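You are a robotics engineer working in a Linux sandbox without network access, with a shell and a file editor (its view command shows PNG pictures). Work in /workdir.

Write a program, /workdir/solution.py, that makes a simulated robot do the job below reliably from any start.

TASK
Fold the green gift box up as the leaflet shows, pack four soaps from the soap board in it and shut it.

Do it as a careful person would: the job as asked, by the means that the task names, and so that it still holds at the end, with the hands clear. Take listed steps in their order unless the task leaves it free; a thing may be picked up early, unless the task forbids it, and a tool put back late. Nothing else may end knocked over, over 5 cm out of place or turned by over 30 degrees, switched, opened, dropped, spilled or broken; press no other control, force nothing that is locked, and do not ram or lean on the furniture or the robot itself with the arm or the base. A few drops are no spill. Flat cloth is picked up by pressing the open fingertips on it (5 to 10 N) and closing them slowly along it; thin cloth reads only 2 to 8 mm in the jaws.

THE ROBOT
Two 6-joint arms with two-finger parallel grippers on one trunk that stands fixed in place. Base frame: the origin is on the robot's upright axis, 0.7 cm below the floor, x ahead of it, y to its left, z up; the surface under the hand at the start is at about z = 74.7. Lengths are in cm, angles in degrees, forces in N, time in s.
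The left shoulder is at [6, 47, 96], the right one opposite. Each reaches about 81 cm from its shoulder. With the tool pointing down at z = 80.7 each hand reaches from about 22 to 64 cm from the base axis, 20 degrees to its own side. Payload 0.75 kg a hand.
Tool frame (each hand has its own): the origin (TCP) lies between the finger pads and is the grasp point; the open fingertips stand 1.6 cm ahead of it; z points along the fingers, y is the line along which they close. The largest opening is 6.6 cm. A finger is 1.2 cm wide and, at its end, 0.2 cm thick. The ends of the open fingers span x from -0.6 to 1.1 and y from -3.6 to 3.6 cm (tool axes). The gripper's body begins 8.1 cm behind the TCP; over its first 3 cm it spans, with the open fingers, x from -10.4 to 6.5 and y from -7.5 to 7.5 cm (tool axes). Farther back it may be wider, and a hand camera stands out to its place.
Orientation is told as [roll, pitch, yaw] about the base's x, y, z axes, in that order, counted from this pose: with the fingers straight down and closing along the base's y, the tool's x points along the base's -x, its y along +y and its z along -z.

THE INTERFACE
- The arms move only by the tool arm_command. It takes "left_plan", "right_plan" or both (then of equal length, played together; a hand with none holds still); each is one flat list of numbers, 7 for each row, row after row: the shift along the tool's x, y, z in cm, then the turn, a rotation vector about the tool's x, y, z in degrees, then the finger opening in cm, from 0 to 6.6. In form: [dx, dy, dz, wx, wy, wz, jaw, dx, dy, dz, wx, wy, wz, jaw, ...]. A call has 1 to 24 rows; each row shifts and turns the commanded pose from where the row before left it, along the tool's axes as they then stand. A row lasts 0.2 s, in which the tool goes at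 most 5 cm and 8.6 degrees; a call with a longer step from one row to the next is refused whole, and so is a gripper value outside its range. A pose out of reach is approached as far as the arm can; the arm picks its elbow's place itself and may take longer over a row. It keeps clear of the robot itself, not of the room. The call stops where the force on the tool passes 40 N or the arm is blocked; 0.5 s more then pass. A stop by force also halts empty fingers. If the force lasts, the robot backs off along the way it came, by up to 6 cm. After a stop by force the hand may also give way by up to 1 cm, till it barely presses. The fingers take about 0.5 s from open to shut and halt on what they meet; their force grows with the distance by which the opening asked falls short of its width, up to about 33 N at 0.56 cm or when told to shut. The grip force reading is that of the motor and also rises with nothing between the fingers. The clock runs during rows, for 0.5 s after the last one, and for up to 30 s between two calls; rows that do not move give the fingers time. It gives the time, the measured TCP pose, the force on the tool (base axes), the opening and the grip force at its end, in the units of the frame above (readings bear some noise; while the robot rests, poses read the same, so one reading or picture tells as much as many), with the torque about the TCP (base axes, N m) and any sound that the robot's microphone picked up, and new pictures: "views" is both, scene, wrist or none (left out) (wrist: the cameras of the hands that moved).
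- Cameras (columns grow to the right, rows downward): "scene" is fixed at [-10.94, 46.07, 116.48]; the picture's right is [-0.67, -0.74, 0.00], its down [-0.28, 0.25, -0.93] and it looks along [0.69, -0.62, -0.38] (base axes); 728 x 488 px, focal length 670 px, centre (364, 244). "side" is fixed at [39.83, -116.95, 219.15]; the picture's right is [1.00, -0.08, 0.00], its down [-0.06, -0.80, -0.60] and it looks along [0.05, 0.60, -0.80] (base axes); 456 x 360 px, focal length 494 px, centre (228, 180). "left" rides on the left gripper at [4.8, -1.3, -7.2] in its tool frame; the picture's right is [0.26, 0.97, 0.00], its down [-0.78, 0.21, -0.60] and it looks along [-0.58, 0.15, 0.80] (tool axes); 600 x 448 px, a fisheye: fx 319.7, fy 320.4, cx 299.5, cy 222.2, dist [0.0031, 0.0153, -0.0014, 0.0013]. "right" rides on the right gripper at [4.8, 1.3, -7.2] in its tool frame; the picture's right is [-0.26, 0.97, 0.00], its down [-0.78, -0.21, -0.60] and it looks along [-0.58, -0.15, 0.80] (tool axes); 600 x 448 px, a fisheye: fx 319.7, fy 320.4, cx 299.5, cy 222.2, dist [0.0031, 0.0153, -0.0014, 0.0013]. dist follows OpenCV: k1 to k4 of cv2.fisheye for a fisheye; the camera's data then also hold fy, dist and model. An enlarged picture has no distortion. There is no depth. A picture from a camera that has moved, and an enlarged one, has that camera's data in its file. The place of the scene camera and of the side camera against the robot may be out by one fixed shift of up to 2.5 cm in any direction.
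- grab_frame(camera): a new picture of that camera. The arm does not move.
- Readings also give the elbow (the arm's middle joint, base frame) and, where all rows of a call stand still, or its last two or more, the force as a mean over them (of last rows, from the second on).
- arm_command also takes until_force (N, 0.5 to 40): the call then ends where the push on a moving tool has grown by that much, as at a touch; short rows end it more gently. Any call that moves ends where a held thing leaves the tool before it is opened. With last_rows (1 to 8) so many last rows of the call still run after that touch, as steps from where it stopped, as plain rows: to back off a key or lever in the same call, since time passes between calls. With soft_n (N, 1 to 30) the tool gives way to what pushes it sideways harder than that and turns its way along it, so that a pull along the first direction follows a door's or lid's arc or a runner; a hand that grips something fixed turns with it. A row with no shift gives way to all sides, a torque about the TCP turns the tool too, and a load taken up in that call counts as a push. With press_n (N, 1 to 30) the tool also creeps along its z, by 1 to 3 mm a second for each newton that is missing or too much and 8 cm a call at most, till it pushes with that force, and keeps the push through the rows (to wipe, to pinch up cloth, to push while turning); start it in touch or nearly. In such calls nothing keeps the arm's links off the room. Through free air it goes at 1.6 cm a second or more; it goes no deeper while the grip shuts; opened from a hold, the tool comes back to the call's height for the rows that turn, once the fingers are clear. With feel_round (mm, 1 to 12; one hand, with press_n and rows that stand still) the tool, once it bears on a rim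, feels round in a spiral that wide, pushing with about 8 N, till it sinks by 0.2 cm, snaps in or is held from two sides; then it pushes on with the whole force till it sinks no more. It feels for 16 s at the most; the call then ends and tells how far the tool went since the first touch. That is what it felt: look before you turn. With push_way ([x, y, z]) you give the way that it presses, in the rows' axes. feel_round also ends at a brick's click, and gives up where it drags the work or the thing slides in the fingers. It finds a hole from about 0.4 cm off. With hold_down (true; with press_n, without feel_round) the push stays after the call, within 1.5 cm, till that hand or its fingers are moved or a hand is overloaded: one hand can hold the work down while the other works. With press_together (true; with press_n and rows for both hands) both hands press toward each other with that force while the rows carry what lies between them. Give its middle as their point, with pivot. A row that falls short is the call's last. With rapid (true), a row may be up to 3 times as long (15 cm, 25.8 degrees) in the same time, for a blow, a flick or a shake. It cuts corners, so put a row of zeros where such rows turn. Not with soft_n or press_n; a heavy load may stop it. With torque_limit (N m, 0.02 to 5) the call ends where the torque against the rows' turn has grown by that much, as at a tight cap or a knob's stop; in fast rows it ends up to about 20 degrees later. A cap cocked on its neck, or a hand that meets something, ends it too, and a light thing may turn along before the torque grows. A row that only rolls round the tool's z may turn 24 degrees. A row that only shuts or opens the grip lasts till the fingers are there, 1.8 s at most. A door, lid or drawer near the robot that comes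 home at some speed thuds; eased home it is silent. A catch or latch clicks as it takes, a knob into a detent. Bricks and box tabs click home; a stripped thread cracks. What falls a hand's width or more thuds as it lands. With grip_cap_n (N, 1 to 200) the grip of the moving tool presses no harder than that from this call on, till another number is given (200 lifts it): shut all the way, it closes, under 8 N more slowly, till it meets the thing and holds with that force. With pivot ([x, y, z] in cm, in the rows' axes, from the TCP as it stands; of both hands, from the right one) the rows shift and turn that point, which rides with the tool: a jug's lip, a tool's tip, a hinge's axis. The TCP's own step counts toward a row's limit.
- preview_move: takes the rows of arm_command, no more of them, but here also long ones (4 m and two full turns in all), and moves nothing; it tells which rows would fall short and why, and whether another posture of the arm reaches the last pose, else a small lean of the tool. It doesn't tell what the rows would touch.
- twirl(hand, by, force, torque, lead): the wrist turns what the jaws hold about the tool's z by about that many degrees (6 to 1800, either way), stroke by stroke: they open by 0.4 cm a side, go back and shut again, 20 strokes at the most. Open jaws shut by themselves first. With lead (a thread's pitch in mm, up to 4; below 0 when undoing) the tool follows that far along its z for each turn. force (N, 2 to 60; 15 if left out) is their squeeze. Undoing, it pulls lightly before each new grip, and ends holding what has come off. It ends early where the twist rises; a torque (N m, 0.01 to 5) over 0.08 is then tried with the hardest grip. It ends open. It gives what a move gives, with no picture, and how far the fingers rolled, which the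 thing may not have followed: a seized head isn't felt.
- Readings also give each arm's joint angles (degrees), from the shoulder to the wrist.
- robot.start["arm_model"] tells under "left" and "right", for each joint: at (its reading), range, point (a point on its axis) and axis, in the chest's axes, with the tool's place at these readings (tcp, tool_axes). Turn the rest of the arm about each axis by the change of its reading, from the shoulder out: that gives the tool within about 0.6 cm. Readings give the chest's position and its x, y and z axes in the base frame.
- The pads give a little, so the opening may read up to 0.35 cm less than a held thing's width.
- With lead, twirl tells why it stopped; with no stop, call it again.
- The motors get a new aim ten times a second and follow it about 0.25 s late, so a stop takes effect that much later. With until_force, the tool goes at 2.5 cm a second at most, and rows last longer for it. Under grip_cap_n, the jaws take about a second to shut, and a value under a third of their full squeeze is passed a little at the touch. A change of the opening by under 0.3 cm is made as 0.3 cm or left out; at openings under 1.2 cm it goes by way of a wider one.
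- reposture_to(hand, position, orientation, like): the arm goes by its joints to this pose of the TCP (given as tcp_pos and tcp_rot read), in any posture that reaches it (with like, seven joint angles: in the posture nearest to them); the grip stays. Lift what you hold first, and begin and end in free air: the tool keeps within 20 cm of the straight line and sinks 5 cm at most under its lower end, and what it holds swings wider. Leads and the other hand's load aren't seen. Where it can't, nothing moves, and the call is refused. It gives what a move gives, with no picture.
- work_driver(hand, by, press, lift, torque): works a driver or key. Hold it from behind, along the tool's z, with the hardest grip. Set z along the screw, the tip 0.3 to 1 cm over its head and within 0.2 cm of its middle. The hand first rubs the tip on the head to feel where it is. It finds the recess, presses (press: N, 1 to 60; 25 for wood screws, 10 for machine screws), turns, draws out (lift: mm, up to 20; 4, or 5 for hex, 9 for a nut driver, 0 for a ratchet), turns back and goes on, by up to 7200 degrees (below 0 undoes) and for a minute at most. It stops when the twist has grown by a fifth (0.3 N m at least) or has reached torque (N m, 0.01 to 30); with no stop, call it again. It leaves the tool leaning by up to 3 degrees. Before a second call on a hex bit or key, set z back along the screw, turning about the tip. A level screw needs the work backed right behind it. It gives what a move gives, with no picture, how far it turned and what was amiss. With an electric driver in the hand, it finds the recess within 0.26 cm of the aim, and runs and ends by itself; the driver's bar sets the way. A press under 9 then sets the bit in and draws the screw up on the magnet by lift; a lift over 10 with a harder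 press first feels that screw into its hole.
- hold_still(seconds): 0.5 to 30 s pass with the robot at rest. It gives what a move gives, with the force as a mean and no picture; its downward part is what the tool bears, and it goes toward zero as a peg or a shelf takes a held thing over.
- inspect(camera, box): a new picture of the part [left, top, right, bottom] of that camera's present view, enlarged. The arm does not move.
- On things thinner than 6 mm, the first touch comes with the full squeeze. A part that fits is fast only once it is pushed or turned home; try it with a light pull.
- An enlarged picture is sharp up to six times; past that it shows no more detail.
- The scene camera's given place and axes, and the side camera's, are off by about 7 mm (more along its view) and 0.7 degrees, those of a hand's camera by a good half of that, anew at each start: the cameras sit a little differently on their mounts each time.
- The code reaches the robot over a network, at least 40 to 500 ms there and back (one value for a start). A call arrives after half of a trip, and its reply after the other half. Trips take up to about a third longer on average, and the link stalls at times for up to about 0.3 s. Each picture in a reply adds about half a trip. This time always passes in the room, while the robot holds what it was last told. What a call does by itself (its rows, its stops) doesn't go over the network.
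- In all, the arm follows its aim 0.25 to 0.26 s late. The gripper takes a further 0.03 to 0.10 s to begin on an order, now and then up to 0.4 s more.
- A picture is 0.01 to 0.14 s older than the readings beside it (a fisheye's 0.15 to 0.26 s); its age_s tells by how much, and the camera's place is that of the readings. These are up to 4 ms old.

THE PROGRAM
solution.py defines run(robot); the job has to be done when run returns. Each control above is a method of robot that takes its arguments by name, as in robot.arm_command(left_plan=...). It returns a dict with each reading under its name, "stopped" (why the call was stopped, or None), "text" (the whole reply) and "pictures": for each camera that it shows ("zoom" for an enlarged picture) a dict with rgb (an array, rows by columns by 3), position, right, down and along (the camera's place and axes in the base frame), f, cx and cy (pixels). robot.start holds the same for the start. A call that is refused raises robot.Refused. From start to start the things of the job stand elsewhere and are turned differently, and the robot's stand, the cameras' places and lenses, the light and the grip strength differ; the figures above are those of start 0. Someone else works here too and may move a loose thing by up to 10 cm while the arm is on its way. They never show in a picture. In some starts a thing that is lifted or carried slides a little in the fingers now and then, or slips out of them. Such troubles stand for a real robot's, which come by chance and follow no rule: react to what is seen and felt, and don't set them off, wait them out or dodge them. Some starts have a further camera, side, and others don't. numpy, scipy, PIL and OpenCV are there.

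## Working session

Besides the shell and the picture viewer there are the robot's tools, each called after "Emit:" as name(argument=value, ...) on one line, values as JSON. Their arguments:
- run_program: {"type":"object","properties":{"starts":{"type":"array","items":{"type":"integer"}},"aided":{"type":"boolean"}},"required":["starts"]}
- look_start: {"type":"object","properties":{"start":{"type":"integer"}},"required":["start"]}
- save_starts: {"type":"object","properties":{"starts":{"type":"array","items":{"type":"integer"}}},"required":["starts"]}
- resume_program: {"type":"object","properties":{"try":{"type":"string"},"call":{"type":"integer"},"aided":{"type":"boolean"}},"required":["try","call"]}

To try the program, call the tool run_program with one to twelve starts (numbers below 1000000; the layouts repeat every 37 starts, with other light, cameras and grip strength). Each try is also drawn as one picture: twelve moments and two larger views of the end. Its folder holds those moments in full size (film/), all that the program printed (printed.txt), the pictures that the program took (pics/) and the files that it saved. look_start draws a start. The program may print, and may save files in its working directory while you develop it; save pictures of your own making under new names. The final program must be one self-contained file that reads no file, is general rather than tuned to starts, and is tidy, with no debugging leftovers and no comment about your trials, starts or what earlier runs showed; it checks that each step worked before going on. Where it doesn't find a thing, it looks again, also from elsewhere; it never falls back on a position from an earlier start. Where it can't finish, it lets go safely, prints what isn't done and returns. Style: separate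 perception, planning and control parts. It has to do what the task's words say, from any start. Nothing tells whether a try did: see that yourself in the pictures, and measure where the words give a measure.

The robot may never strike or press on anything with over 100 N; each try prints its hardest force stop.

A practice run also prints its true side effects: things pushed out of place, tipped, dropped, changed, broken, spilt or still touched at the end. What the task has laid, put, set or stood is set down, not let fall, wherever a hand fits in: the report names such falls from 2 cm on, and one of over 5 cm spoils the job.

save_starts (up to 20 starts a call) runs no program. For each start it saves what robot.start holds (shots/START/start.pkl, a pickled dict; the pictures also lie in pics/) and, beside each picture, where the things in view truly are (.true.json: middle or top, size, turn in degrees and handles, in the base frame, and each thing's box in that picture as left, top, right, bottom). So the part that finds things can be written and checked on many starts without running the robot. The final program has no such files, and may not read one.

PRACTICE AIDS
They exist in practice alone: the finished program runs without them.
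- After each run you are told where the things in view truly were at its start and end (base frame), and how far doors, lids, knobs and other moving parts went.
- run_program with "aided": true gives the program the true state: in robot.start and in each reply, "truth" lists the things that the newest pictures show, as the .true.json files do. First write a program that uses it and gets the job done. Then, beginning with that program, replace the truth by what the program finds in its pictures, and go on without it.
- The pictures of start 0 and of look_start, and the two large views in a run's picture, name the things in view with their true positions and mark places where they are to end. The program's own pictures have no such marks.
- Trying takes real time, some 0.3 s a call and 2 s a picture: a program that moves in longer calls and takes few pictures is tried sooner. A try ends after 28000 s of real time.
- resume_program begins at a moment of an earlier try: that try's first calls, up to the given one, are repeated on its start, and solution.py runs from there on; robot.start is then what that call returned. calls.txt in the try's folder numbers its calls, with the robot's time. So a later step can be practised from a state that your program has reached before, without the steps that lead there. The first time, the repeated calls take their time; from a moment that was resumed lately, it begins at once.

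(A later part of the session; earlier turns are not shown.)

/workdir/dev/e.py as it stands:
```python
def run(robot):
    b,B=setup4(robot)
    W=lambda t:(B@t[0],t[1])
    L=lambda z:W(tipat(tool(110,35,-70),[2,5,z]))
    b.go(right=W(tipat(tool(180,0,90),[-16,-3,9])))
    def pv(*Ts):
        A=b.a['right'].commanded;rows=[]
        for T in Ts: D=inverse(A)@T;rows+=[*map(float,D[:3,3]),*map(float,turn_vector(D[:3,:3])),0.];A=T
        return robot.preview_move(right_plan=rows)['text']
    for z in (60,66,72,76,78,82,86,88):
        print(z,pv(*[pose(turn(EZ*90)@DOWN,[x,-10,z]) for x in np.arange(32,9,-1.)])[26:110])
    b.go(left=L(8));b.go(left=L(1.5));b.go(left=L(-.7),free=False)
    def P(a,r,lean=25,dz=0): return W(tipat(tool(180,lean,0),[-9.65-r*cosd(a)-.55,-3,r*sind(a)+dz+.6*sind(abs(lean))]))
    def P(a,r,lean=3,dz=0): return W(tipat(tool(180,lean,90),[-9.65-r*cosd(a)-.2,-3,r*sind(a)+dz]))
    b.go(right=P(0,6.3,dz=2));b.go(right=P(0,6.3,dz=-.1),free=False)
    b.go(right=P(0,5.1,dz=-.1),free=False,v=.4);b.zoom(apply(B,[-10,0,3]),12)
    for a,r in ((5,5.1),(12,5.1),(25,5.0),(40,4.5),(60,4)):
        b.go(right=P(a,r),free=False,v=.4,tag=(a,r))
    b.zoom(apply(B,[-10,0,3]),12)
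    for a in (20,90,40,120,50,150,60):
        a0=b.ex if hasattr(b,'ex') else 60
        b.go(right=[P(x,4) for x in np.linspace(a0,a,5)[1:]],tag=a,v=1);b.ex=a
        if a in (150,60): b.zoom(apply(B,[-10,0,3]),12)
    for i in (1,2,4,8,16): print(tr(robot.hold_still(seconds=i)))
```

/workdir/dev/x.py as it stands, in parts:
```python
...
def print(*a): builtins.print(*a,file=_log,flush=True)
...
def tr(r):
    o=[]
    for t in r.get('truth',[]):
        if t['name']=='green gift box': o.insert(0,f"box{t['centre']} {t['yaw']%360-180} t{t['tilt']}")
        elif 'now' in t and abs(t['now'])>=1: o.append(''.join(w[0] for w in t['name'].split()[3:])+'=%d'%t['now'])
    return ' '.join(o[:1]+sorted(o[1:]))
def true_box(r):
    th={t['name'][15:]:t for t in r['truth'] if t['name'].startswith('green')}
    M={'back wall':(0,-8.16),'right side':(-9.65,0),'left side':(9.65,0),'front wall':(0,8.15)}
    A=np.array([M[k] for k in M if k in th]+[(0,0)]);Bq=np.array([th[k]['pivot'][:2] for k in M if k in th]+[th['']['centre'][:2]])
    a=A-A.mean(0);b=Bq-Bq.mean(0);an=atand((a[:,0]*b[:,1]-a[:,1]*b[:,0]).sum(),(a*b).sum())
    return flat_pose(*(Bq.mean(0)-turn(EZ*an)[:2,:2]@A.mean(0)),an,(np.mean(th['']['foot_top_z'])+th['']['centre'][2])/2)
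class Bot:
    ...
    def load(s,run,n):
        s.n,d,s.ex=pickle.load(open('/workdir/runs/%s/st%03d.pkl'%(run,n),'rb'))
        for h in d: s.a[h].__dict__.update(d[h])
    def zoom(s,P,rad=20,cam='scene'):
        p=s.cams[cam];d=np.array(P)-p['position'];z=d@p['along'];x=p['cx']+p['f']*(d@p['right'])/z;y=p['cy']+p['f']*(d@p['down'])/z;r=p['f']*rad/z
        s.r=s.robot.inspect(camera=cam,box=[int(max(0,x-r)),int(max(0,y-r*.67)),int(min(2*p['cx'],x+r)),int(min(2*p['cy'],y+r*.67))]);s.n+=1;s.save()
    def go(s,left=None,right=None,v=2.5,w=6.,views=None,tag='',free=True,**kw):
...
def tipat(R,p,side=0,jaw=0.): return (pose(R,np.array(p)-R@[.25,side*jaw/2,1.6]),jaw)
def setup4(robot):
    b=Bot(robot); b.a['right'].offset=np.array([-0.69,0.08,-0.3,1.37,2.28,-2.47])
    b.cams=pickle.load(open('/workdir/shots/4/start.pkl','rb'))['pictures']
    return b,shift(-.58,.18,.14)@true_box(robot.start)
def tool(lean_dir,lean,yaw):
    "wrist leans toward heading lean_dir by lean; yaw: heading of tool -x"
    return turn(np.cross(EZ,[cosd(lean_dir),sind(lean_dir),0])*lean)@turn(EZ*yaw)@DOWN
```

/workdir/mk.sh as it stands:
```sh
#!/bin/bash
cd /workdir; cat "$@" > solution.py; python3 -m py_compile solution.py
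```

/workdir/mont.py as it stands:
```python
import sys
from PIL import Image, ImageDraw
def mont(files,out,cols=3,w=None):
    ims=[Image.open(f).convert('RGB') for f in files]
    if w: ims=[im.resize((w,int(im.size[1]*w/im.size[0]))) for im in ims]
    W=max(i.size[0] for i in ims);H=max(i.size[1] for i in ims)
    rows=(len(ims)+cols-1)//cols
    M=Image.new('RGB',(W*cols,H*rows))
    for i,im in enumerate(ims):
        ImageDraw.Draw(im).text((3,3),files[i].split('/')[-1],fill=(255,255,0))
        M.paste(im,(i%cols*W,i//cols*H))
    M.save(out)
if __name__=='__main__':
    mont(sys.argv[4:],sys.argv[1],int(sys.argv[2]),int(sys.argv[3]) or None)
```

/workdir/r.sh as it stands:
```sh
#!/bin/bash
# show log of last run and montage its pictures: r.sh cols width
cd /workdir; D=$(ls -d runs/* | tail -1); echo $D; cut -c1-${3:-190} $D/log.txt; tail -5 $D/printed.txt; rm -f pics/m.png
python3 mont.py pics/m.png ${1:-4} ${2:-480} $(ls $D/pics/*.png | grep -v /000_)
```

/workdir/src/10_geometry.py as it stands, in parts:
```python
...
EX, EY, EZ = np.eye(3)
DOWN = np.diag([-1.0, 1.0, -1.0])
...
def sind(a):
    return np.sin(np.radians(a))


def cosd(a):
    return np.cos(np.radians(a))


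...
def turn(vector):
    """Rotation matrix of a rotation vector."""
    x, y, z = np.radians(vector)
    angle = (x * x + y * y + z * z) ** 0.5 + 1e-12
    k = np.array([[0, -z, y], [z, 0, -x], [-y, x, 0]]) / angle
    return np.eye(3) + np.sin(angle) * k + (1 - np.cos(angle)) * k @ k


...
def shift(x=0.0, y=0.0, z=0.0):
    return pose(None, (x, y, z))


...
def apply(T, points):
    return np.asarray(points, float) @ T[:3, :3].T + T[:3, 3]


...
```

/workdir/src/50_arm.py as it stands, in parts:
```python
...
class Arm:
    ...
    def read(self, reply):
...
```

```bash
cd /workdir; ./r.sh 4 420
```

```text
runs/009_start4
1  r e [0.07 0.14 0.06] er [ 0.  -0.2  0. ] F [ 4.  7. -3.] gap 0.0 24.4 box[42.7, -7.5, 74.9] -3.0 t0
60 t: row 12, 13, 14, 15, 16, 17, 18, 19, 20, 21, 22, 23 (row 12: the arm would meet th
66 t: row 13, 14, 15, 16, 17, 18, 19, 20, 21, 22, 23 (row 13: the arm would meet the ro
72 t: row 9, 10, 11, 12, 13, 14, 15, 16, 17, 18, 19, 20, 21, 22, 23 (row 9: the arm wou
76 t: row 13, 14, 15, 16, 17, 18, 19, 20, 21, 22, 23 (row 13: the arm would meet the ro
78 t: row 14, 15, 16, 17, 18, 19, 20, 21, 22, 23 (row 14: the arm would meet the robot'
82 t: row 15, 16, 17, 18, 19, 20, 21, 22, 23 (row 15: the arm would meet the robot's bo
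86 
88 
2  l e [-0.34  0.32 -1.06] er [1.1 0.6 0.1] F [-6.  6.  2.] gap 0.0 25.2 box[42.7, -7.5, 74.9] -3.0 t0
3  l e [-0.2  -0.07 -0.32] er [ 0.3  0.3 -0.4] F [-4.  5.  2.] gap 0.0 25.8 box[42.7, -7.5, 74.9] -3.0 t0
4  l e [ 0.07 -0.48  0.85] er [-0.8 -0.6 -0.6] F [-7.  8.  8.] gap 0.0 24.6 box[42.9, -7.8, 74.9] -4.0 t0
5  r e [-0.01 -0.06 -0.04] er [-0.1  0.   0.1] F [0. 1. 3.] gap 0.0 26.0 box[42.9, -7.8, 74.9] -4.0 t0
  !! ["right hand out of reach, approached as far as the arm can: row 1 (row 1: the arm would meet the robot's body; short by 0.4 cm and 0.0 degrees)"]
6  r e [-0.03 -0.09  0.33] er [-0.3  0.   0.2] F [1. 0. 2.] gap 0.0 24.8 box[42.9, -7.8, 74.9] -4.0 t0Traceback (most recent call last):
  File "/workdir/mont.py", line 14, in <module>
    mont(sys.argv[4:],sys.argv[1],int(sys.argv[2]),int(sys.argv[3]) or None)
    ~~~~^^^^^^^^^^^^^^^^^^^^^^^^^^^^^^^^^^^^^^^^^^^^^^^^^^^^^^^^^^^^^^^^^^^^
  File "/workdir/mont.py", line 6, in mont
    W=max(i.size[0] for i in ims);H=max(i.size[1] for i in ims)
ValueError: max() iterable argument is empty
```

View /workdir/pics/m.png

```text
The path /workdir/pics/m.png does not exist. Please provide a valid path.
```

```bash
cd /workdir
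python3 - <<'E'
s=open('dev/e.py').read()
i=s.index("    def pv");j=s.index("    b.go(left=L(8))")
s=s[:i]+s[j:]
s=s.replace("    def P(a,r,lean=25","    b.go(left=(shift(4,3,0)@b.a['left'].goal,0),free=False,v=1);B=shift(-.58,.18,.14)@true_box(b.r)\n    def P(a,r,lean=25")
open('dev/e.py','w').write(s)
E
./mk.sh src/10* src/50* dev/x.py dev/e.py
```

```text
(no output)
```

Emit:
run_program(starts=[4], aided=true)

```text
start 4: the program ran to its end; ended at 82 s after 29 calls; force stops 0; side effects: gift box is still touched; picture: runs/010_start4/film.png
truly, at the start (base frame, cm): green gift box middle [42.7, -7.5, 74.9], turned 177.0 degrees; soap middle [38.5, 33.1, 76.6], turned -148.0 degrees; green gift box inside top [42.7, -7.6, 75.1], turned 177.0 degrees; soap middle [47.3, 20.7, 76.6], turned -147.0 degrees; soap middle [42.3, 26.4, 76.6], turned -144.0 degrees; soap middle [33.5, 38.8, 76.6], turned -143.0 degrees; green gift box right front ear middle [30.9, 4.0, 74.9], turned to -0.0 degrees (shut 90.0, open 0.0); green gift box right side middle [30.3, -6.8, 74.9], turned to 0.0 degrees (shut 90.0, open 0.0); green gift box front wall middle [43.3, 3.4, 74.9], turned to -0.0 degrees (shut 90.0, open 0.0); green gift box wall top middle [43.5, 6.5, 74.9], turned to -0.0 degrees (shut 90.0, open 0.0); green gift box inner wall middle [43.7, 9.6, 74.9], turned to -0.0 degrees (shut 90.0, open 0.0); green gift box right back ear middle [29.7, -17.5, 74.9], turned to 0.0 degrees (shut 90.0, open 0.0); green gift box back wall middle [42.0, -18.4, 74.9], turned to -0.0 degrees (shut 90.0, open 0.0); green gift box left front ear middle [55.7, 2.5, 74.9], turned to -0.0 degrees (shut 90.0, open 0.0); green gift box left side middle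 [55.1, -8.2, 74.9], turned to 0.0 degrees (shut 90.0, open 0.0); soap board middle [40.4, 29.7, 75.2], turned -145.0 degrees
truly, at the end (base frame, cm): green gift box middle [45.9, -6.0, 74.9], turned 177.0 degrees; soap middle [38.5, 33.1, 76.6], turned -148.0 degrees; green gift box inside top [45.9, -6.2, 75.1], turned 177.0 degrees; soap middle [47.4, 20.7, 76.6], turned -147.0 degrees; soap middle [42.3, 26.5, 76.6], turned -144.0 degrees; soap middle [33.5, 38.8, 76.6], turned -143.0 degrees; green gift box front wall middle [46.6, 4.9, 74.9], turned to -0.0 degrees (shut 90.0, open 0.0); green gift box right side middle [33.6, -5.3, 74.9], turned to 0.3 degrees (shut 90.0, open 0.0); green gift box wall top middle [46.7, 8.0, 74.9], turned to 0.0 degrees (shut 90.0, open 0.0); green gift box right back ear middle [33.0, -16.0, 74.9], turned to 0.0 degrees (shut 90.0, open 0.0); green gift box inner wall middle [46.9, 11.0, 74.9], turned to -0.0 degrees (shut 90.0, open 0.0); green gift box left front ear middle [58.9, 4.1, 74.9], turned to 0.0 degrees (shut 90.0, open 0.0); green gift box left side middle [58.3, -6.7, 74.9], turned to 0.0 degrees (shut 90.0, open 0.0); green gift box right front ear middle [34.2, 5.5, 74.9], turned to 0.0 degrees (shut 90.0, open 0.0); green gift box back wall middle [45.3, -16.9, 74.9], turned to -0.0 degrees (shut 90.0, open 0.0); green gift box right lid wing middle [33.4, -27.0, 74.9], turned to 0.0 degrees (shut 90.0, open 0.0)
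truly, parts that move: green gift box right front ear turns from 90 (shut) to 0 (open) degrees: -0 at the start, -0 to -0 on the way, 0 at the end; green gift box right side turns from 90 (shut) to 0 (open) degrees: 0 at the start, 0 to 0.3 on the way, 0.3 at the end; green gift box front wall turns from 90 (shut) to 0 (open) degrees: -0 at the start, -0 to -0 on the way, -0 at the end; green gift box wall top turns from 90 (shut) to 0 (open) degrees: -0 at the start, -0 to -0 on the way, 0 at the end; green gift box inner wall turns from 90 (shut) to 0 (open) degrees: -0 at the start, -0 to -0 on the way, -0 at the end; green gift box right back ear turns from 90 (shut) to 0 (open) degrees: 0 at the start, 0 to 0 on the way, 0 at the end; green gift box back wall turns from 90 (shut) to 0 (open) degrees: -0 at the start, -0 to -0 on the way, -0 at the end; green gift box left front ear turns from 90 (shut) to 0 (open) degrees: -0 at the start, -0 to -0 on the way, 0 at the end
```

```bash
cd /workdir; ./r.sh 4 420
```

```text
runs/010_start4
1  r e [0.07 0.14 0.06] er [ 0.  -0.2  0. ] F [ 4.  7. -3.] gap 0.0 24.4 box[42.7, -7.5, 74.9] -3.0 t0
2  l e [-0.29  0.16 -1.05] er [ 1.   0.6 -0.1] F [-6.  6.  2.] gap 0.0 25.2 box[42.7, -7.5, 74.9] -3.0 t0
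3  l e [-0.13 -0.09 -0.23] er [ 0.4  0.1 -0.3] F [-1.  1.  2.] gap 0.0 25.8 box[42.7, -7.5, 74.9] -3.0 t0
4  l e [-0.01 -0.31  0.85] er [-0.6 -0.4 -0.6] F [-7.  8. 10.] gap 0.0 24.6 box[42.8, -7.6, 74.9] -3.0 t0
5  l e [-0.44 -1.01  0.82] er [-1.2 -0.1 -0.6] F [-9.  3.  9.] gap 0.0 25.0 box[45.7, -6.0, 74.9] -4.0 t0
6  r e [-0.1  -0.3  -0.11] er [-0.1  0.3 -0.1] F [-3. -6.  2.] gap 0.0 25.7 box[45.7, -6.0, 74.9] -4.0 t0
7  r e [-0.06 -0.33 -0.06] er [-0.3  0.2 -0.3] F [-1. -2.  4.] gap 0.0 25.5 box[45.7, -6.0, 74.9] -4.0 t0
8  r e [-0.21 -0.1  -0.08] er [-0.2 -0.   0.3] F [-5. -6.  3.] gap 0.0 25.1 box[45.8, -6.0, 74.9] -4.0 t0
10 (5, 5.1) r e [-0.02  0.02 -0.16] er [-0.2  0.   0.3] F [-1. -1. -5.] gap 0.0 25.1 box[45.9, -6.0, 74.9] -3.0 t0
11 (12, 5.1) r e [ 0.04  0.06 -0.1 ] er [-0.1 -0.1  0.3] F [-1. -0. -5.] gap 0.0 24.5 box[45.9, -6.0, 74.9] -3.0 t0
12 (25, 5.0) r e [ 0.04 -0.02 -0.04] er [-0.2 -0.  -0.1] F [ 0.  1. -3.] gap 0.0 24.5 box[45.9, -6.0, 74.9] -3.0 t0
13 (40, 4.5) r e [ 0.05  0.08 -0.02] er [-0.1  0.  -0.1] F [-0.  0. -4.] gap 0.0 24.6 box[45.9, -6.0, 74.9] -3.0 t0
14 (60, 4) r e [-0.02  0.02 -0.24] er [-0.1  0.2  0.1] F [-4. -6.  1.] gap 0.0 25.0 box[45.9, -6.0, 74.9] -3.0 t0
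16 20 r e [ 0.02 -0.06 -0.16] er [ 0.1 -0.  -0.1] F [1. 1. 2.] gap 0.0 25.4 box[45.9, -6.0, 74.9] -3.0 t0
17 90 r e [-0.15  0.09 -0.12] er [-0.1  0.2  0. ] F [-4. -6.  2.] gap 0.0 25.7 box[45.9, -6.0, 74.9] -3.0 t0
18 40 r e [-0.   -0.05 -0.06] er [-0.2  0.  -0.2] F [2. 2. 1.] gap 0.0 25.0 box[45.9, -6.0, 74.9] -3.0 t0
19 120 r e [-0.06  0.   -0.14] er [-0.1  0.3  0.1] F [-5. -7.  1.] gap 0.0 25.2 box[45.9, -6.0, 74.9] -3.0 t0
20 50 r e [ 0.12  0.06 -0.05] er [-0.2 -0.2 -0.1] F [ 5.  7. -3.] gap 0.0 25.8 box[45.9, -6.0, 74.9] -3.0 t0
21 150 r e [-0.07 -0.   -0.02] er [ 0.1 -0.  -0.2] F [-4. -6.  1.] gap 0.0 25.1 box[45.9, -6.0, 74.9] -3.0 t0
23 60 r e [-0.   -0.   -0.08] er [-0.  -0.1  0.2] F [ 5.  7. -3.] gap 0.0 24.4 box[45.9, -6.0, 74.9] -3.0 t0
box[45.9, -6.0, 74.9] -3.0 t0
box[45.9, -6.0, 74.9] -3.0 t0
box[45.9, -6.0, 74.9] -3.0 t0
box[45.9, -6.0, 74.9] -3.0 t0
box[45.9, -6.0, 74.9] -3.0 t0
```

View /workdir/pics/m.png

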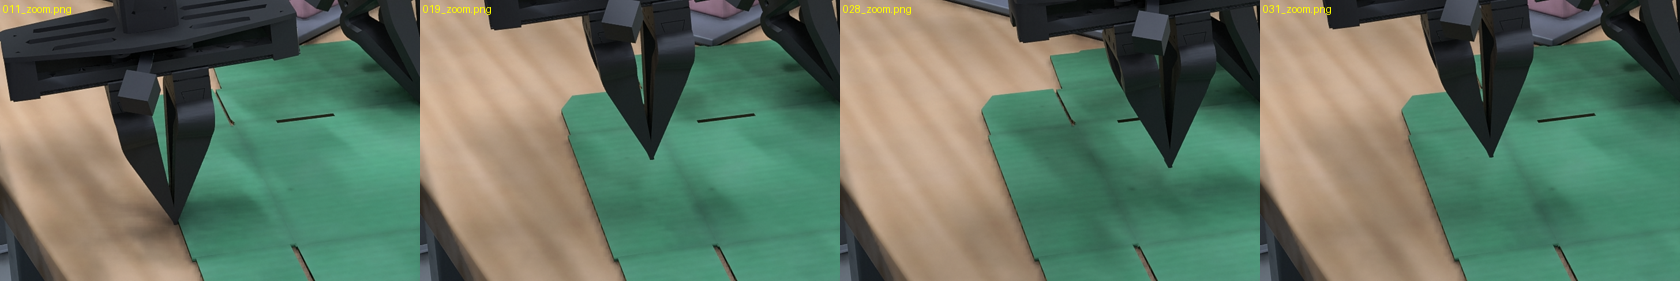

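```bash
cd /workdir; cat > dev/e.py <<'E'
def run(robot):
    b,B=setup4(robot); b.load('010_start4',5)
    W=lambda t:(B@t[0],t[1])
    def P(a,r,lean=20,dz=0): return W(tipat(tool(180,lean,90),[-9.65-r*cosd(a),0,r*sind(a)+dz],1,6.6))
    b.go(right=P(0,6.3,dz=2));b.go(right=P(0,6.3,dz=-.2),free=False)
    for r in (5.4,5,4.6): b.go(right=P(0,r,dz=-.2),free=False,v=.4)
    b.zoom(apply(B,[-13,0,1]),6)
    for a,r in ((5,4.5),(12,4.4),(25,4.3)):
        b.go(right=P(a,r),free=False,v=.4,tag=(a,r));b.zoom(apply(B,[-13,0,1]),6)
E
./mk.sh src/10* src/50* dev/x.py dev/e.py
```

```text
(no output)
```

Emit:
resume_program(try="010_start4", call=5, aided=true)

```text
start 4: the program ran to its end; ended at 28 s after 12 calls; force stops 0; side effects: gift box is still touched; picture: runs/011_start4/film.png
truly, at the start (base frame, cm): green gift box middle [42.7, -7.5, 74.9], turned 177.0 degrees; soap middle [38.5, 33.1, 76.6], turned -148.0 degrees; green gift box inside top [42.7, -7.6, 75.1], turned 177.0 degrees; soap middle [47.3, 20.7, 76.6], turned -147.0 degrees; soap middle [42.3, 26.4, 76.6], turned -144.0 degrees; soap middle [33.5, 38.8, 76.6], turned -143.0 degrees; green gift box right front ear middle [30.9, 4.0, 74.9], turned to -0.0 degrees (shut 90.0, open 0.0); green gift box right side middle [30.3, -6.8, 74.9], turned to 0.0 degrees (shut 90.0, open 0.0); green gift box front wall middle [43.3, 3.4, 74.9], turned to -0.0 degrees (shut 90.0, open 0.0); green gift box wall top middle [43.5, 6.5, 74.9], turned to -0.0 degrees (shut 90.0, open 0.0); green gift box inner wall middle [43.7, 9.6, 74.9], turned to -0.0 degrees (shut 90.0, open 0.0); green gift box right back ear middle [29.7, -17.5, 74.9], turned to 0.0 degrees (shut 90.0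, open 0.0); green gift box back wall middle [42.0, -18.4, 74.9], turned to -0.0 degrees (shut 90.0, open 0.0); green gift box left front ear middle [55.7, 2.5, 74.9], turned to -0.0 degrees (shut 90.0, open 0.0); green gift box left side middle [55.1, -8.2, 74.9], turned to 0.0 degrees (shut 90.0, open 0.0); soap board middle [40.4, 29.7, 75.2], turned -145.0 degrees
truly, at the end (base frame, cm): green gift box middle [46.5, -5.9, 74.9], turned 178.0 degrees; soap middle [38.5, 33.1, 76.6], turned -148.0 degrees; green gift box inside top [46.5, -6.1, 75.1], turned 178.0 degrees; soap middle [47.4, 20.7, 76.6], turned -147.0 degrees; soap middle [42.3, 26.4, 76.6], turned -144.0 degrees; soap middle [33.5, 38.8, 76.6], turned -143.0 degrees; green gift box right side middle [34.1, -5.6, 75.0], turned to 1.0 degrees (shut 90.0, open 0.0); green gift box front wall middle [46.8, 5.0, 74.9], turned to 0.0 degrees (shut 90.0, open 0.0); green gift box wall top middle [46.9, 8.1, 74.9], turned to -0.0 degrees (shut 90.0, open 0.0); green gift box inner wall middle [47.0, 11.1, 74.9], turned to -0.0 degrees (shut 90.0, open 0.0); green gift box left front ear middle [59.2, 4.4, 74.9], turned to 0.0 degrees (shut 90.0, open 0.0); green gift box right front ear middle [34.4, 5.2, 75.0], turned to 0.0 degrees (shut 90.0, open 0.0); green gift box right back ear middle [33.8, -16.3, 75.0], turned to 0.0 degrees (shut 90.0, open 0.0); green gift box left side middle [58.9, -6.3, 74.9], turned to 0.0 degrees (shut 90.0, open 0.0); green gift box back wall middle [46.2, -16.9, 74.9], turned to -0.0 degrees (shut 90.0, open 0.0); green gift box left back ear middle [58.6, -17.1, 74.9], turned to 0.0 degrees (shut 90.0, open 0.0)
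truly, parts that move: green gift box right front ear turns from 90 (shut) to 0 (open) degrees: -0 at the start, -0 to -0 on the way, 0 at the end; green gift box right side turns from 90 (shut) to 0 (open) degrees: 0 at the start, 0 to 1.2 on the way, 1 at the end; green gift box front wall turns from 90 (shut) to 0 (open) degrees: -0 at the start, -0 to -0 on the way, 0 at the end; green gift box wall top turns from 90 (shut) to 0 (open) degrees: -0 at the start, -0 to -0 on the way, -0 at the end; green gift box inner wall turns from 90 (shut) to 0 (open) degrees: -0 at the start, -0 to -0 on the way, -0 at the end; green gift box right back ear turns from 90 (shut) to 0 (open) degrees: 0 at the start, 0 to 0 on the way, 0 at the end; green gift box back wall turns from 90 (shut) to 0 (open) degrees: -0 at the start, -0 to -0 on the way, -0 at the end; green gift box left front ear turns from 90 (shut) to 0 (open) degrees: -0 at the start, -0 to -0 on the way, 0 at the end
```

```bash
cd /workdir; ./r.sh 4 420
```

```text
runs/011_start4
6  r e [-0.2  -0.13 -0.16] er [-0.1  0.3 -0.2] F [-2. -6.  2.] gap 6.58 0.1 box[45.7, -6.0, 74.9] -4.0 t0
7  r e [-0.06  0.08  0.11] er [ 0.3 -0.1  0.1] F [-2. -2.  9.] gap 6.58 0.1 box[45.7, -6.0, 74.9] -4.0 t0
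8  r e [-0.36  0.28  0.14] er [ 0.1 -0.2  0.7] F [-7. -6.  8.] gap 6.6 0.3 box[45.8, -6.0, 74.9] -4.0 t0
9  r e [-0.27  0.18  0.12] er [0.  0.1 0.6] F [-6. -7.  6.] gap 6.6 0.3 box[45.9, -6.0, 74.9] -3.0 t0
10  r e [-0.47  0.21  0.11] er [0.  0.2 0.8] F [-7. -8.  5.] gap 6.6 0.1 box[46.1, -6.0, 74.9] -3.0 t0
12 (5, 4.5) r e [-0.26 -0.02 -0.26] er [-0.4  0.4  0.2] F [-0.  2. -4.] gap 6.6 0.8 box[46.5, -6.0, 74.9] -2.0 t0 rs=1
14 (12, 4.4) r e [ 0.01 -0.17 -0.2 ] er [-0.2  0.2  0. ] F [-1. -1. -4.] gap 6.58 0.0 box[46.5, -5.9, 74.9] -2.0 t0 rs=1
16 (25, 4.3) r e [ 0.06 -0.11 -0.17] er [-0.1  0.3 -0.1] F [-0. -1. -5.] gap 6.58 0.0 box[46.5, -5.9, 74.9] -2.0 t0 rs=1
```

View /workdir/pics/m.png

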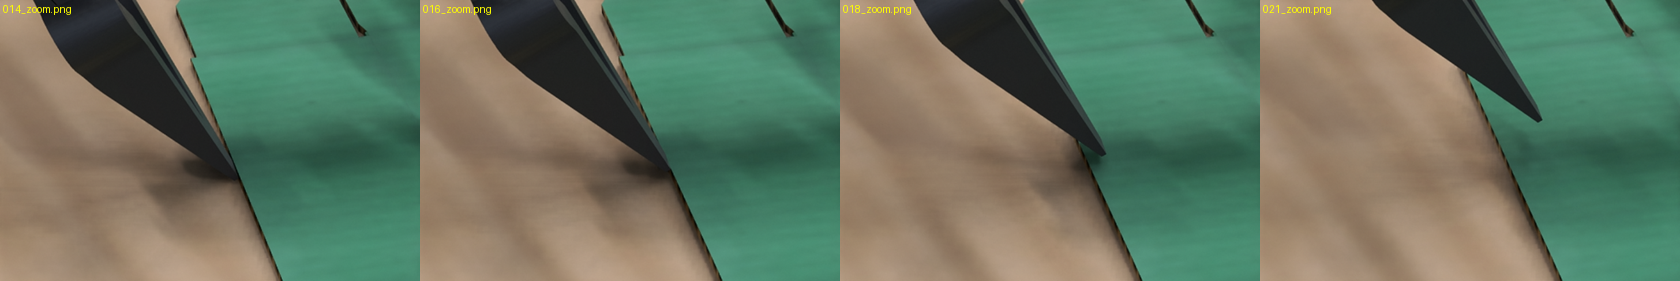

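```bash
cd /workdir; cat > dev/e.py <<'E'
def run(robot):
    b,B=setup4(robot); b.load('010_start4',5)
    W=lambda t:(B@t[0],t[1])
    b.go(left=(shift(0,0,-1.8)@b.a['left'].goal,0),free=False,v=.5);B=shift(-.58,.18,.14)@true_box(b.r)
    def P(a,r,lean=20,dz=0): return W(tipat(tool(180,lean,90),[-9.65-r*cosd(a),4,r*sind(a)+dz],1,6.6))
    b.go(right=P(0,6.3,dz=2));b.go(right=P(0,6.3,dz=-.1),free=False)
    for r in (5.4,5,4.6): b.go(right=P(0,r,dz=-.1),free=False,v=.4)
    b.zoom(apply(B,[-13,4,1]),6)
    for a,r in ((3,4.5),(6,4.4),(12,4.3),(25,4.2)):
        b.go(right=P(a,r),free=False,v=.2,tag=(a,r))
        if a>3: b.zoom(apply(B,[-13,4,1]),6)
E
./mk.sh src/10* src/50* dev/x.py dev/e.py
```

```text
(no output)
```

Emit:
resume_program(try="010_start4", call=5, aided=true)

```text
start 4: the program ran to its end; ended at 32 s after 14 calls; force stops 0; side effects: gift box is still touched; picture: runs/012_start4/film.png
truly, at the start (base frame, cm): green gift box middle [42.7, -7.5, 74.9], turned 177.0 degrees; soap middle [38.5, 33.1, 76.6], turned -148.0 degrees; green gift box inside top [42.7, -7.6, 75.1], turned 177.0 degrees; soap middle [47.3, 20.7, 76.6], turned -147.0 degrees; soap middle [42.3, 26.4, 76.6], turned -144.0 degrees; soap middle [33.5, 38.8, 76.6], turned -143.0 degrees; green gift box right front ear middle [30.9, 4.0, 74.9], turned to -0.0 degrees (shut 90.0, open 0.0); green gift box right side middle [30.3, -6.8, 74.9], turned to 0.0 degrees (shut 90.0, open 0.0); green gift box front wall middle [43.3, 3.4, 74.9], turned to -0.0 degrees (shut 90.0, open 0.0); green gift box wall top middle [43.5, 6.5, 74.9], turned to -0.0 degrees (shut 90.0, open 0.0); green gift box inner wall middle [43.7, 9.6, 74.9], turned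 to -0.0 degrees (shut 90.0, open 0.0); green gift box right back ear middle [29.7, -17.5, 74.9], turned to 0.0 degrees (shut 90.0, open 0.0); green gift box back wall middle [42.0, -18.4, 74.9], turned to -0.0 degrees (shut 90.0, open 0.0); green gift box left front ear middle [55.7, 2.5, 74.9], turned to -0.0 degrees (shut 90.0, open 0.0); green gift box left side middle [55.1, -8.2, 74.9], turned to 0.0 degrees (shut 90.0, open 0.0); soap board middle [40.4, 29.7, 75.2], turned -145.0 degrees
truly, at the end (base frame, cm): green gift box middle [47.1, -6.3, 74.9], turned 178.0 degrees; soap middle [38.6, 33.1, 76.6], turned -147.0 degrees; green gift box inside top [47.1, -6.5, 75.1], turned 178.0 degrees; soap middle [47.4, 20.7, 76.6], turned -146.0 degrees; soap middle [42.3, 26.4, 76.6], turned -143.0 degrees; soap middle [33.5, 38.8, 76.6], turned -142.0 degrees; green gift box front wall middle [47.5, 4.6, 74.9], turned to 0.0 degrees (shut 90.0, open 0.0); green gift box right side middle [34.7, -5.8, 74.9], turned to 0.6 degrees (shut 90.0, open 0.0); green gift box wall top middle [47.6, 7.7, 74.9], turned to 0.0 degrees (shut 90.0, open 0.0); green gift box right front ear middle [35.1, 4.9, 74.9], turned to 0.0 degrees (shut 90.0, open 0.0); green gift box inner wall middle [47.7, 10.7, 74.9], turned to 0.0 degrees (shut 90.0, open 0.0); green gift box left front ear middle [59.9, 4.0, 74.9], turned to 0.0 degrees (shut 90.0, open 0.0); green gift box left side middle [59.5, -6.8, 74.9], turned to 0.0 degrees (shut 90.0, open 0.0); green gift box right back ear middle [34.3, -16.6, 74.9], turned to 0.0 degrees (shut 90.0, open 0.0); green gift box back wall middle [46.7, -17.2, 74.9], turned to 0.0 degrees (shut 90.0, open 0.0); green gift box left back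 ear middle [59.1, -17.5, 74.9], turned to 0.0 degrees (shut 90.0, open 0.0)
truly, parts that move: green gift box right front ear turns from 90 (shut) to 0 (open) degrees: -0 at the start, -0 to -0 on the way, 0 at the end; green gift box right side turns from 90 (shut) to 0 (open) degrees: 0 at the start, 0 to 2.6 on the way, 0.6 at the end; green gift box front wall turns from 90 (shut) to 0 (open) degrees: -0 at the start, -0 to -0 on the way, 0 at the end; green gift box wall top turns from 90 (shut) to 0 (open) degrees: -0 at the start, -0 to -0 on the way, 0 at the end; green gift box inner wall turns from 90 (shut) to 0 (open) degrees: -0 at the start, -0 to -0 on the way, 0 at the end; green gift box right back ear turns from 90 (shut) to 0 (open) degrees: 0 at the start, 0 to 0 on the way, 0 at the end; green gift box back wall turns from 90 (shut) to 0 (open) degrees: -0 at the start, -0 to -0 on the way, 0 at the end; green gift box left front ear turns from 90 (shut) to 0 (open) degrees: -0 at the start, -0 to -0 on the way, 0 at the end
```

```bash
cd /workdir; ./r.sh 4 420
```

```text
runs/012_start4
6  l e [ 0.32 -1.15  2.54] er [-2.2 -1.5 -0.2] F [-11.   7.  21.] gap 0.0 25.0 box[46.6, -6.3, 74.9] -3.0 t0
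7  r e [-0.13 -0.21 -0.25] er [-0.1  0.4 -0.2] F [-3. -8.  2.] gap 6.6 0.0 box[46.6, -6.3, 74.9] -3.0 t0
8  r e [ 0.06 -0.02  0.04] er [ 0.1 -0.4  0.1] F [2. 1. 3.] gap 6.6 0.0 box[46.6, -6.3, 74.9] -3.0 t0
9  r e [-0.21  0.16  0.02] er [-0.1 -0.   0.5] F [-4. -8.  4.] gap 6.6 0.1 box[46.6, -6.3, 74.9] -3.0 t0
10  r e [-0.41  0.16  0.  ] er [-0.2  0.2  0.3] F [-9. -8.  7.] gap 6.6 1.1 box[46.6, -6.3, 74.9] -3.0 t0
11  r e [-0.78  0.21 -0.01] er [-0.6  0.3  0.7] F [ -9. -10.   7.] gap 6.6 0.4 box[46.6, -6.3, 74.9] -3.0 t0
13 (3, 4.5) r e [-0.8   0.14 -0.27] er [-0.7  0.6  0.3] F [-5. -2. -4.] gap 6.6 0.2 box[46.7, -6.3, 74.9] -3.0 t0
14 (6, 4.4) r e [-0.86  0.17 -0.43] er [-0.7  0.7  0.3] F [-7. -3. -4.] gap 6.6 0.2 box[46.7, -6.3, 74.9] -3.0 t0 rs=1
16 (12, 4.3) r e [-0.84  0.11 -0.74] er [-0.8  0.8  0.3] F [-4.  4. -5.] gap 6.6 0.1 box[46.9, -6.3, 74.9] -2.0 t0 rs=2
18 (25, 4.2) r e [-0.05 -0.14 -0.27] er [-0.1  0.1 -0.2] F [-0.  2. -4.] gap 6.6 0.1 box[47.1, -6.3, 74.9] -2.0 t0
```

View /workdir/pics/m.png

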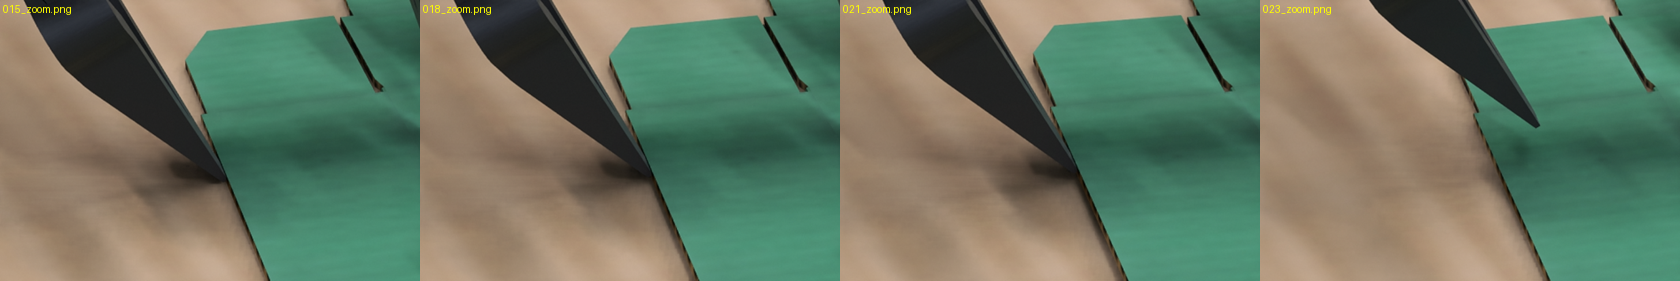

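```bash
cd /workdir; cat > dev/e.py <<'E'
def run(robot):
    b,B=setup4(robot)
    W=lambda t:(B@t[0],t[1])
    R0=turn(EZ*90)@DOWN
    P=lambda a,z,j,u=-9.0:W(tipat(turn(EY*a)@R0,[u,-2,z],-1,j))
    b.go(right=P(-2,8,6.6))
    for a0,z,j in ((-1.8,-.8,5.7),(-2.4,-1.3,5.5),(-1.2,-1.3,5.5),(-1.8,-1.8,5.2)):
        B=shift(-.58,.18,.14)@true_box(b.r);print('TRY',a0,z,j)
        b.go(right=P(a0,3,6.6));b.go(right=P(a0,.6,6.6))
        b.go(right=P(a0,z,6.6),free=False,v=.5)
        b.go(right=P(a0,z,j),free=False);b.zoom(apply(B,[-12,-2,1]),6)
        b.go(right=[P(10,z,j-.35),P(20,z,j-.7)],free=False,w=6);b.zoom(apply(B,[-12,-2,1]),6)
        if max(t.get('now',0) for t in b.r['truth'])>8: break
        b.go(right=P(10,3,6.6))
E
./mk.sh src/10* src/50* dev/x.py dev/e.py
```

```text
(no output)
```

Emit:
run_program(starts=[4], aided=true)

```text
start 4: the program ran to its end; ended at 36 s after 24 calls; force stops 0; side effects: gift box is still touched; gift box right side is still touched; picture: runs/013_start4/film.png
truly, at the start (base frame, cm): green gift box middle [42.7, -7.5, 74.9], turned 177.0 degrees; soap middle [38.5, 33.1, 76.6], turned -148.0 degrees; green gift box inside top [42.7, -7.6, 75.1], turned 177.0 degrees; soap middle [47.3, 20.7, 76.6], turned -147.0 degrees; soap middle [42.3, 26.4, 76.6], turned -144.0 degrees; soap middle [33.5, 38.8, 76.6], turned -143.0 degrees; green gift box right front ear middle [30.9, 4.0, 74.9], turned to -0.0 degrees (shut 90.0, open 0.0); green gift box right side middle [30.3, -6.8, 74.9], turned to 0.0 degrees (shut 90.0, open 0.0); green gift box front wall middle [43.3, 3.4, 74.9], turned to -0.0 degrees (shut 90.0, open 0.0); green gift box wall top middle [43.5, 6.5, 74.9], turned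 to -0.0 degrees (shut 90.0, open 0.0); green gift box inner wall middle [43.7, 9.6, 74.9], turned to -0.0 degrees (shut 90.0, open 0.0); green gift box right back ear middle [29.7, -17.5, 74.9], turned to 0.0 degrees (shut 90.0, open 0.0); green gift box back wall middle [42.0, -18.4, 74.9], turned to -0.0 degrees (shut 90.0, open 0.0); green gift box left front ear middle [55.7, 2.5, 74.9], turned to -0.0 degrees (shut 90.0, open 0.0); green gift box left side middle [55.1, -8.2, 74.9], turned to 0.0 degrees (shut 90.0, open 0.0); soap board middle [40.4, 29.7, 75.2], turned -145.0 degrees
truly, at the end (base frame, cm): green gift box middle [46.0, -6.8, 74.9], turned 174.0 degrees; soap middle [38.5, 33.1, 76.6], turned -148.0 degrees; green gift box inside top [46.0, -6.9, 75.1], turned 174.0 degrees; soap middle [47.3, 20.7, 76.6], turned -147.0 degrees; soap middle [42.3, 26.4, 76.6], turned -144.0 degrees; soap middle [33.5, 38.8, 76.6], turned -143.0 degrees; green gift box right side middle [33.9, -5.4, 75.9], turned to 21.8 degrees (shut 90.0, open 0.0); green gift box right back ear middle [32.7, -16.1, 75.9], turned to 0.1 degrees (shut 90.0, open 0.0); green gift box right front ear middle [35.1, 5.3, 75.9], turned to 0.0 degrees (shut 90.0, open 0.0); green gift box back wall middle [44.8, -17.6, 74.9], turned to 0.0 degrees (shut 90.0, open 0.0); green gift box front wall middle [47.2, 4.1, 74.9], turned to 0.1 degrees (shut 90.0, open 0.0); green gift box wall top middle [47.6, 7.2, 74.9], turned to -0.0 degrees (shut 90.0, open 0.0); green gift box right lid wing middle [32.3, -27.0, 74.9], turned to 0.1 degrees (shut 90.0, open 0.0); green gift box inner wall middle [47.9, 10.2, 74.9], turned to -0.0 degrees (shut 90.0, open 0.0); green gift box lid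 middle [43.6, -28.0, 74.9], turned to -0.0 degrees (shut 90.0, open 0.0); green gift box left side middle [58.4, -8.1, 74.9], turned to 0.0 degrees (shut 90.0, open 0.0)
truly, parts that move: green gift box right front ear turns from 90 (shut) to 0 (open) degrees: -0 at the start, -0 to 0.1 on the way, 0 at the end; green gift box right side turns from 90 (shut) to 0 (open) degrees: 0 at the start, 0 to 21.8 on the way, 21.8 at the end; green gift box front wall turns from 90 (shut) to 0 (open) degrees: -0 at the start, -0 to 0.1 on the way, 0.1 at the end; green gift box wall top turns from 90 (shut) to 0 (open) degrees: -0 at the start, -0 to -0 on the way, -0 at the end; green gift box inner wall turns from 90 (shut) to 0 (open) degrees: -0 at the start, -0 to -0 on the way, -0 at the end; green gift box right back ear turns from 90 (shut) to 0 (open) degrees: 0 at the start, 0 to 0.1 on the way, 0.1 at the end; green gift box back wall turns from 90 (shut) to 0 (open) degrees: -0 at the start, -0 to -0 on the way, 0 at the end; green gift box left front ear turns from 90 (shut) to 0 (open) degrees: -0 at the start, -0 to -0 on the way, -0 at the end
```

```bash
cd /workdir; ./r.sh 4 420
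```

```text
runs/013_start4
1  r e [0.07 0.2  0.03] er [ 0.1 -0.2  0.2] F [ 4.  7. -3.] gap 6.6 0.2 box[42.7, -7.5, 74.9] -3.0 t0
TRY -1.8 -0.8 5.7
2  r e [-0.04 -0.03 -0.15] er [-0.1 -0.   0.2] F [-0.  2.  2.] gap 6.6 0.0 box[42.7, -7.5, 74.9] -3.0 t0
3  r e [-0.02  0.05 -0.02] er [-0.1  0.1  0. ] F [0. 1. 4.] gap 6.6 0.0 box[42.7, -7.5, 74.9] -3.0 t0
4  r e [0.06 0.11 0.88] er [ 0.4 -0.2 -0.7] F [-3. -2. 18.] gap 6.55 0.0 box[42.7, -7.5, 74.9] -3.0 t0
5  r e [-0.1   0.23  0.9 ] er [ 0.6 -0.3 -0.4] F [-8. -7. 13.] gap 5.92 6.4 box[42.8, -7.4, 74.9] -3.0 t0
7  r e [-0.28  0.24  0.95] er [ 0.8  0.3 -0.1] F [-5. -3. 13.] gap 5.0 0.1 box[43.3, -7.4, 74.9] -4.0 t0
9  r e [ 0.05 -0.07 -0.18] er [ 0.2  0.3 -0.2] F [ 5.  7. -2.] gap 6.6 0.1 box[43.9, -7.4, 74.9] -4.0 t0
TRY -2.4 -1.3 5.5
10  r e [-0.19 -0.05 -0.  ] er [-0.1  0.2  0. ] F [ 4.  6. -4.] gap 6.6 0.1 box[43.9, -7.4, 74.9] -4.0 t0
11  r e [-0.2  -0.02  0.17] er [-0.1 -0.5 -0. ] F [1. 1. 2.] gap 6.6 0.1 box[43.9, -7.4, 74.9] -4.0 t0
12  r e [-0.18  0.03  1.4 ] er [ 0.2 -0.4  0.7] F [ -9. -16.  26.] gap 6.6 0.1 box[43.9, -7.4, 74.9] -4.0 t0
13  r e [-0.27  0.44  1.38] er [ 0.7 -0.4  0.5] F [-11.  -9.  21.] gap 5.58 2.6 box[44.2, -7.2, 74.9] -4.0 t0
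15  r e [-0.12  0.6   1.42] er [ 1.1 -0.3 -0. ] F [-7. -6. 18.] gap 4.67 0.0 box[44.6, -7.1, 74.9] -5.0 t0
17  r e [ 0.17 -0.15  0.05] er [0.1 0.3 0.1] F [ 4.  7. -2.] gap 6.6 0.0 box[45.2, -7.2, 74.9] -5.0 t0
TRY -1.2 -1.3 5.5
18  r e [-0.09 -0.11  0.16] er [0.3 0.4 0.1] F [ 4.  7. -3.] gap 6.6 0.1 box[45.2, -7.2, 74.9] -5.0 t0
19  r e [-0.05 -0.09  0.04] er [-0.1 -0.4  0. ] F [ 0. -1.  2.] gap 6.6 0.0 box[45.2, -7.2, 74.9] -5.0 t0
20  r e [0.19 0.19 1.35] er [ 0.5 -0.9 -0.6] F [ -8. -11.  23.] gap 6.55 0.0 box[45.5, -7.0, 74.9] -6.0 t0
21  r e [-0.04  0.48  1.37] er [ 0.7 -0.5 -0.4] F [-9. -9. 18.] gap 5.83 10.0 box[45.7, -6.8, 74.9] -6.0 t0
23  r e [-0.25  0.7   1.5 ] er [ 0.8 -0.4  0.3] F [-10.  -8.  18.] gap 5.25 13.3 box[46.0, -6.8, 74.9] -6.0 t0 rs=21
```

View /workdir/pics/m.png

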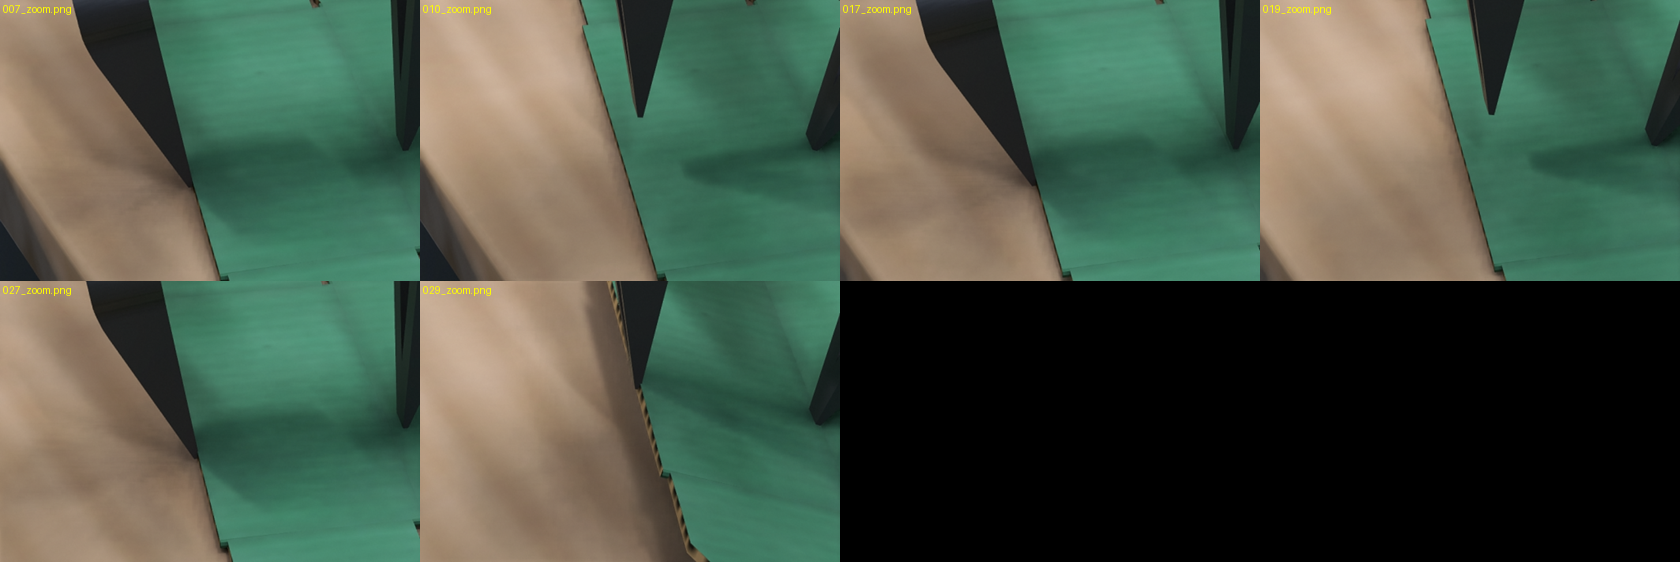

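```bash
cd /workdir
cat > dev/e.py <<'E'
def run(robot):
    b,B=setup4(robot); b.load('013_start4',24)
    a=b.a['right'];G=a.goal;tip=apply(G,[.25,-a.jaw/2,1.6]);R=G[:3,:3]
    ax=B[:3,1]
    P=lambda t,j,dz=0:tipat(turn(ax*(t-20))@R,tip+[0,0,dz],-1,j)
    b.go(right=[P(30,4.6),P(42,4.4)],free=False,tag='hold');b.zoom(apply(B,[-10,-2,3]),9)
    b.go(right=P(42,6.6),free=False,tag='rel')
    for i in (.5,1,4): print(tr(robot.hold_still(seconds=i)));b.n+=1
    b.go(right=P(0,6.6,.5),free=False);b.zoom(apply(B,[-10,-2,3]),9)
    for t,j in ((10,3),(5,.9),(20,.9),(35,.9),(48,.9)):
        b.go(right=[P(5,4.5,.5),P(t*.5,3,.5),P(t,j,.5)],free=False,tag='hold')
        if t in (5,48): b.zoom(apply(B,[-10,-2,3]),9)
        b.go(right=[P(t,4,.5),P(0,6.6,.5)],free=False,tag='rel')
        for i in (3,): print(tr(robot.hold_still(seconds=i)));b.n+=1
    b.go(right=P(0,6.6,10))
    for i in (.5,10,30,30): print(tr(robot.hold_still(seconds=i)));b.n+=1
E
./mk.sh src/10* src/50* dev/x.py dev/e.py
```

```text
(no output)
```

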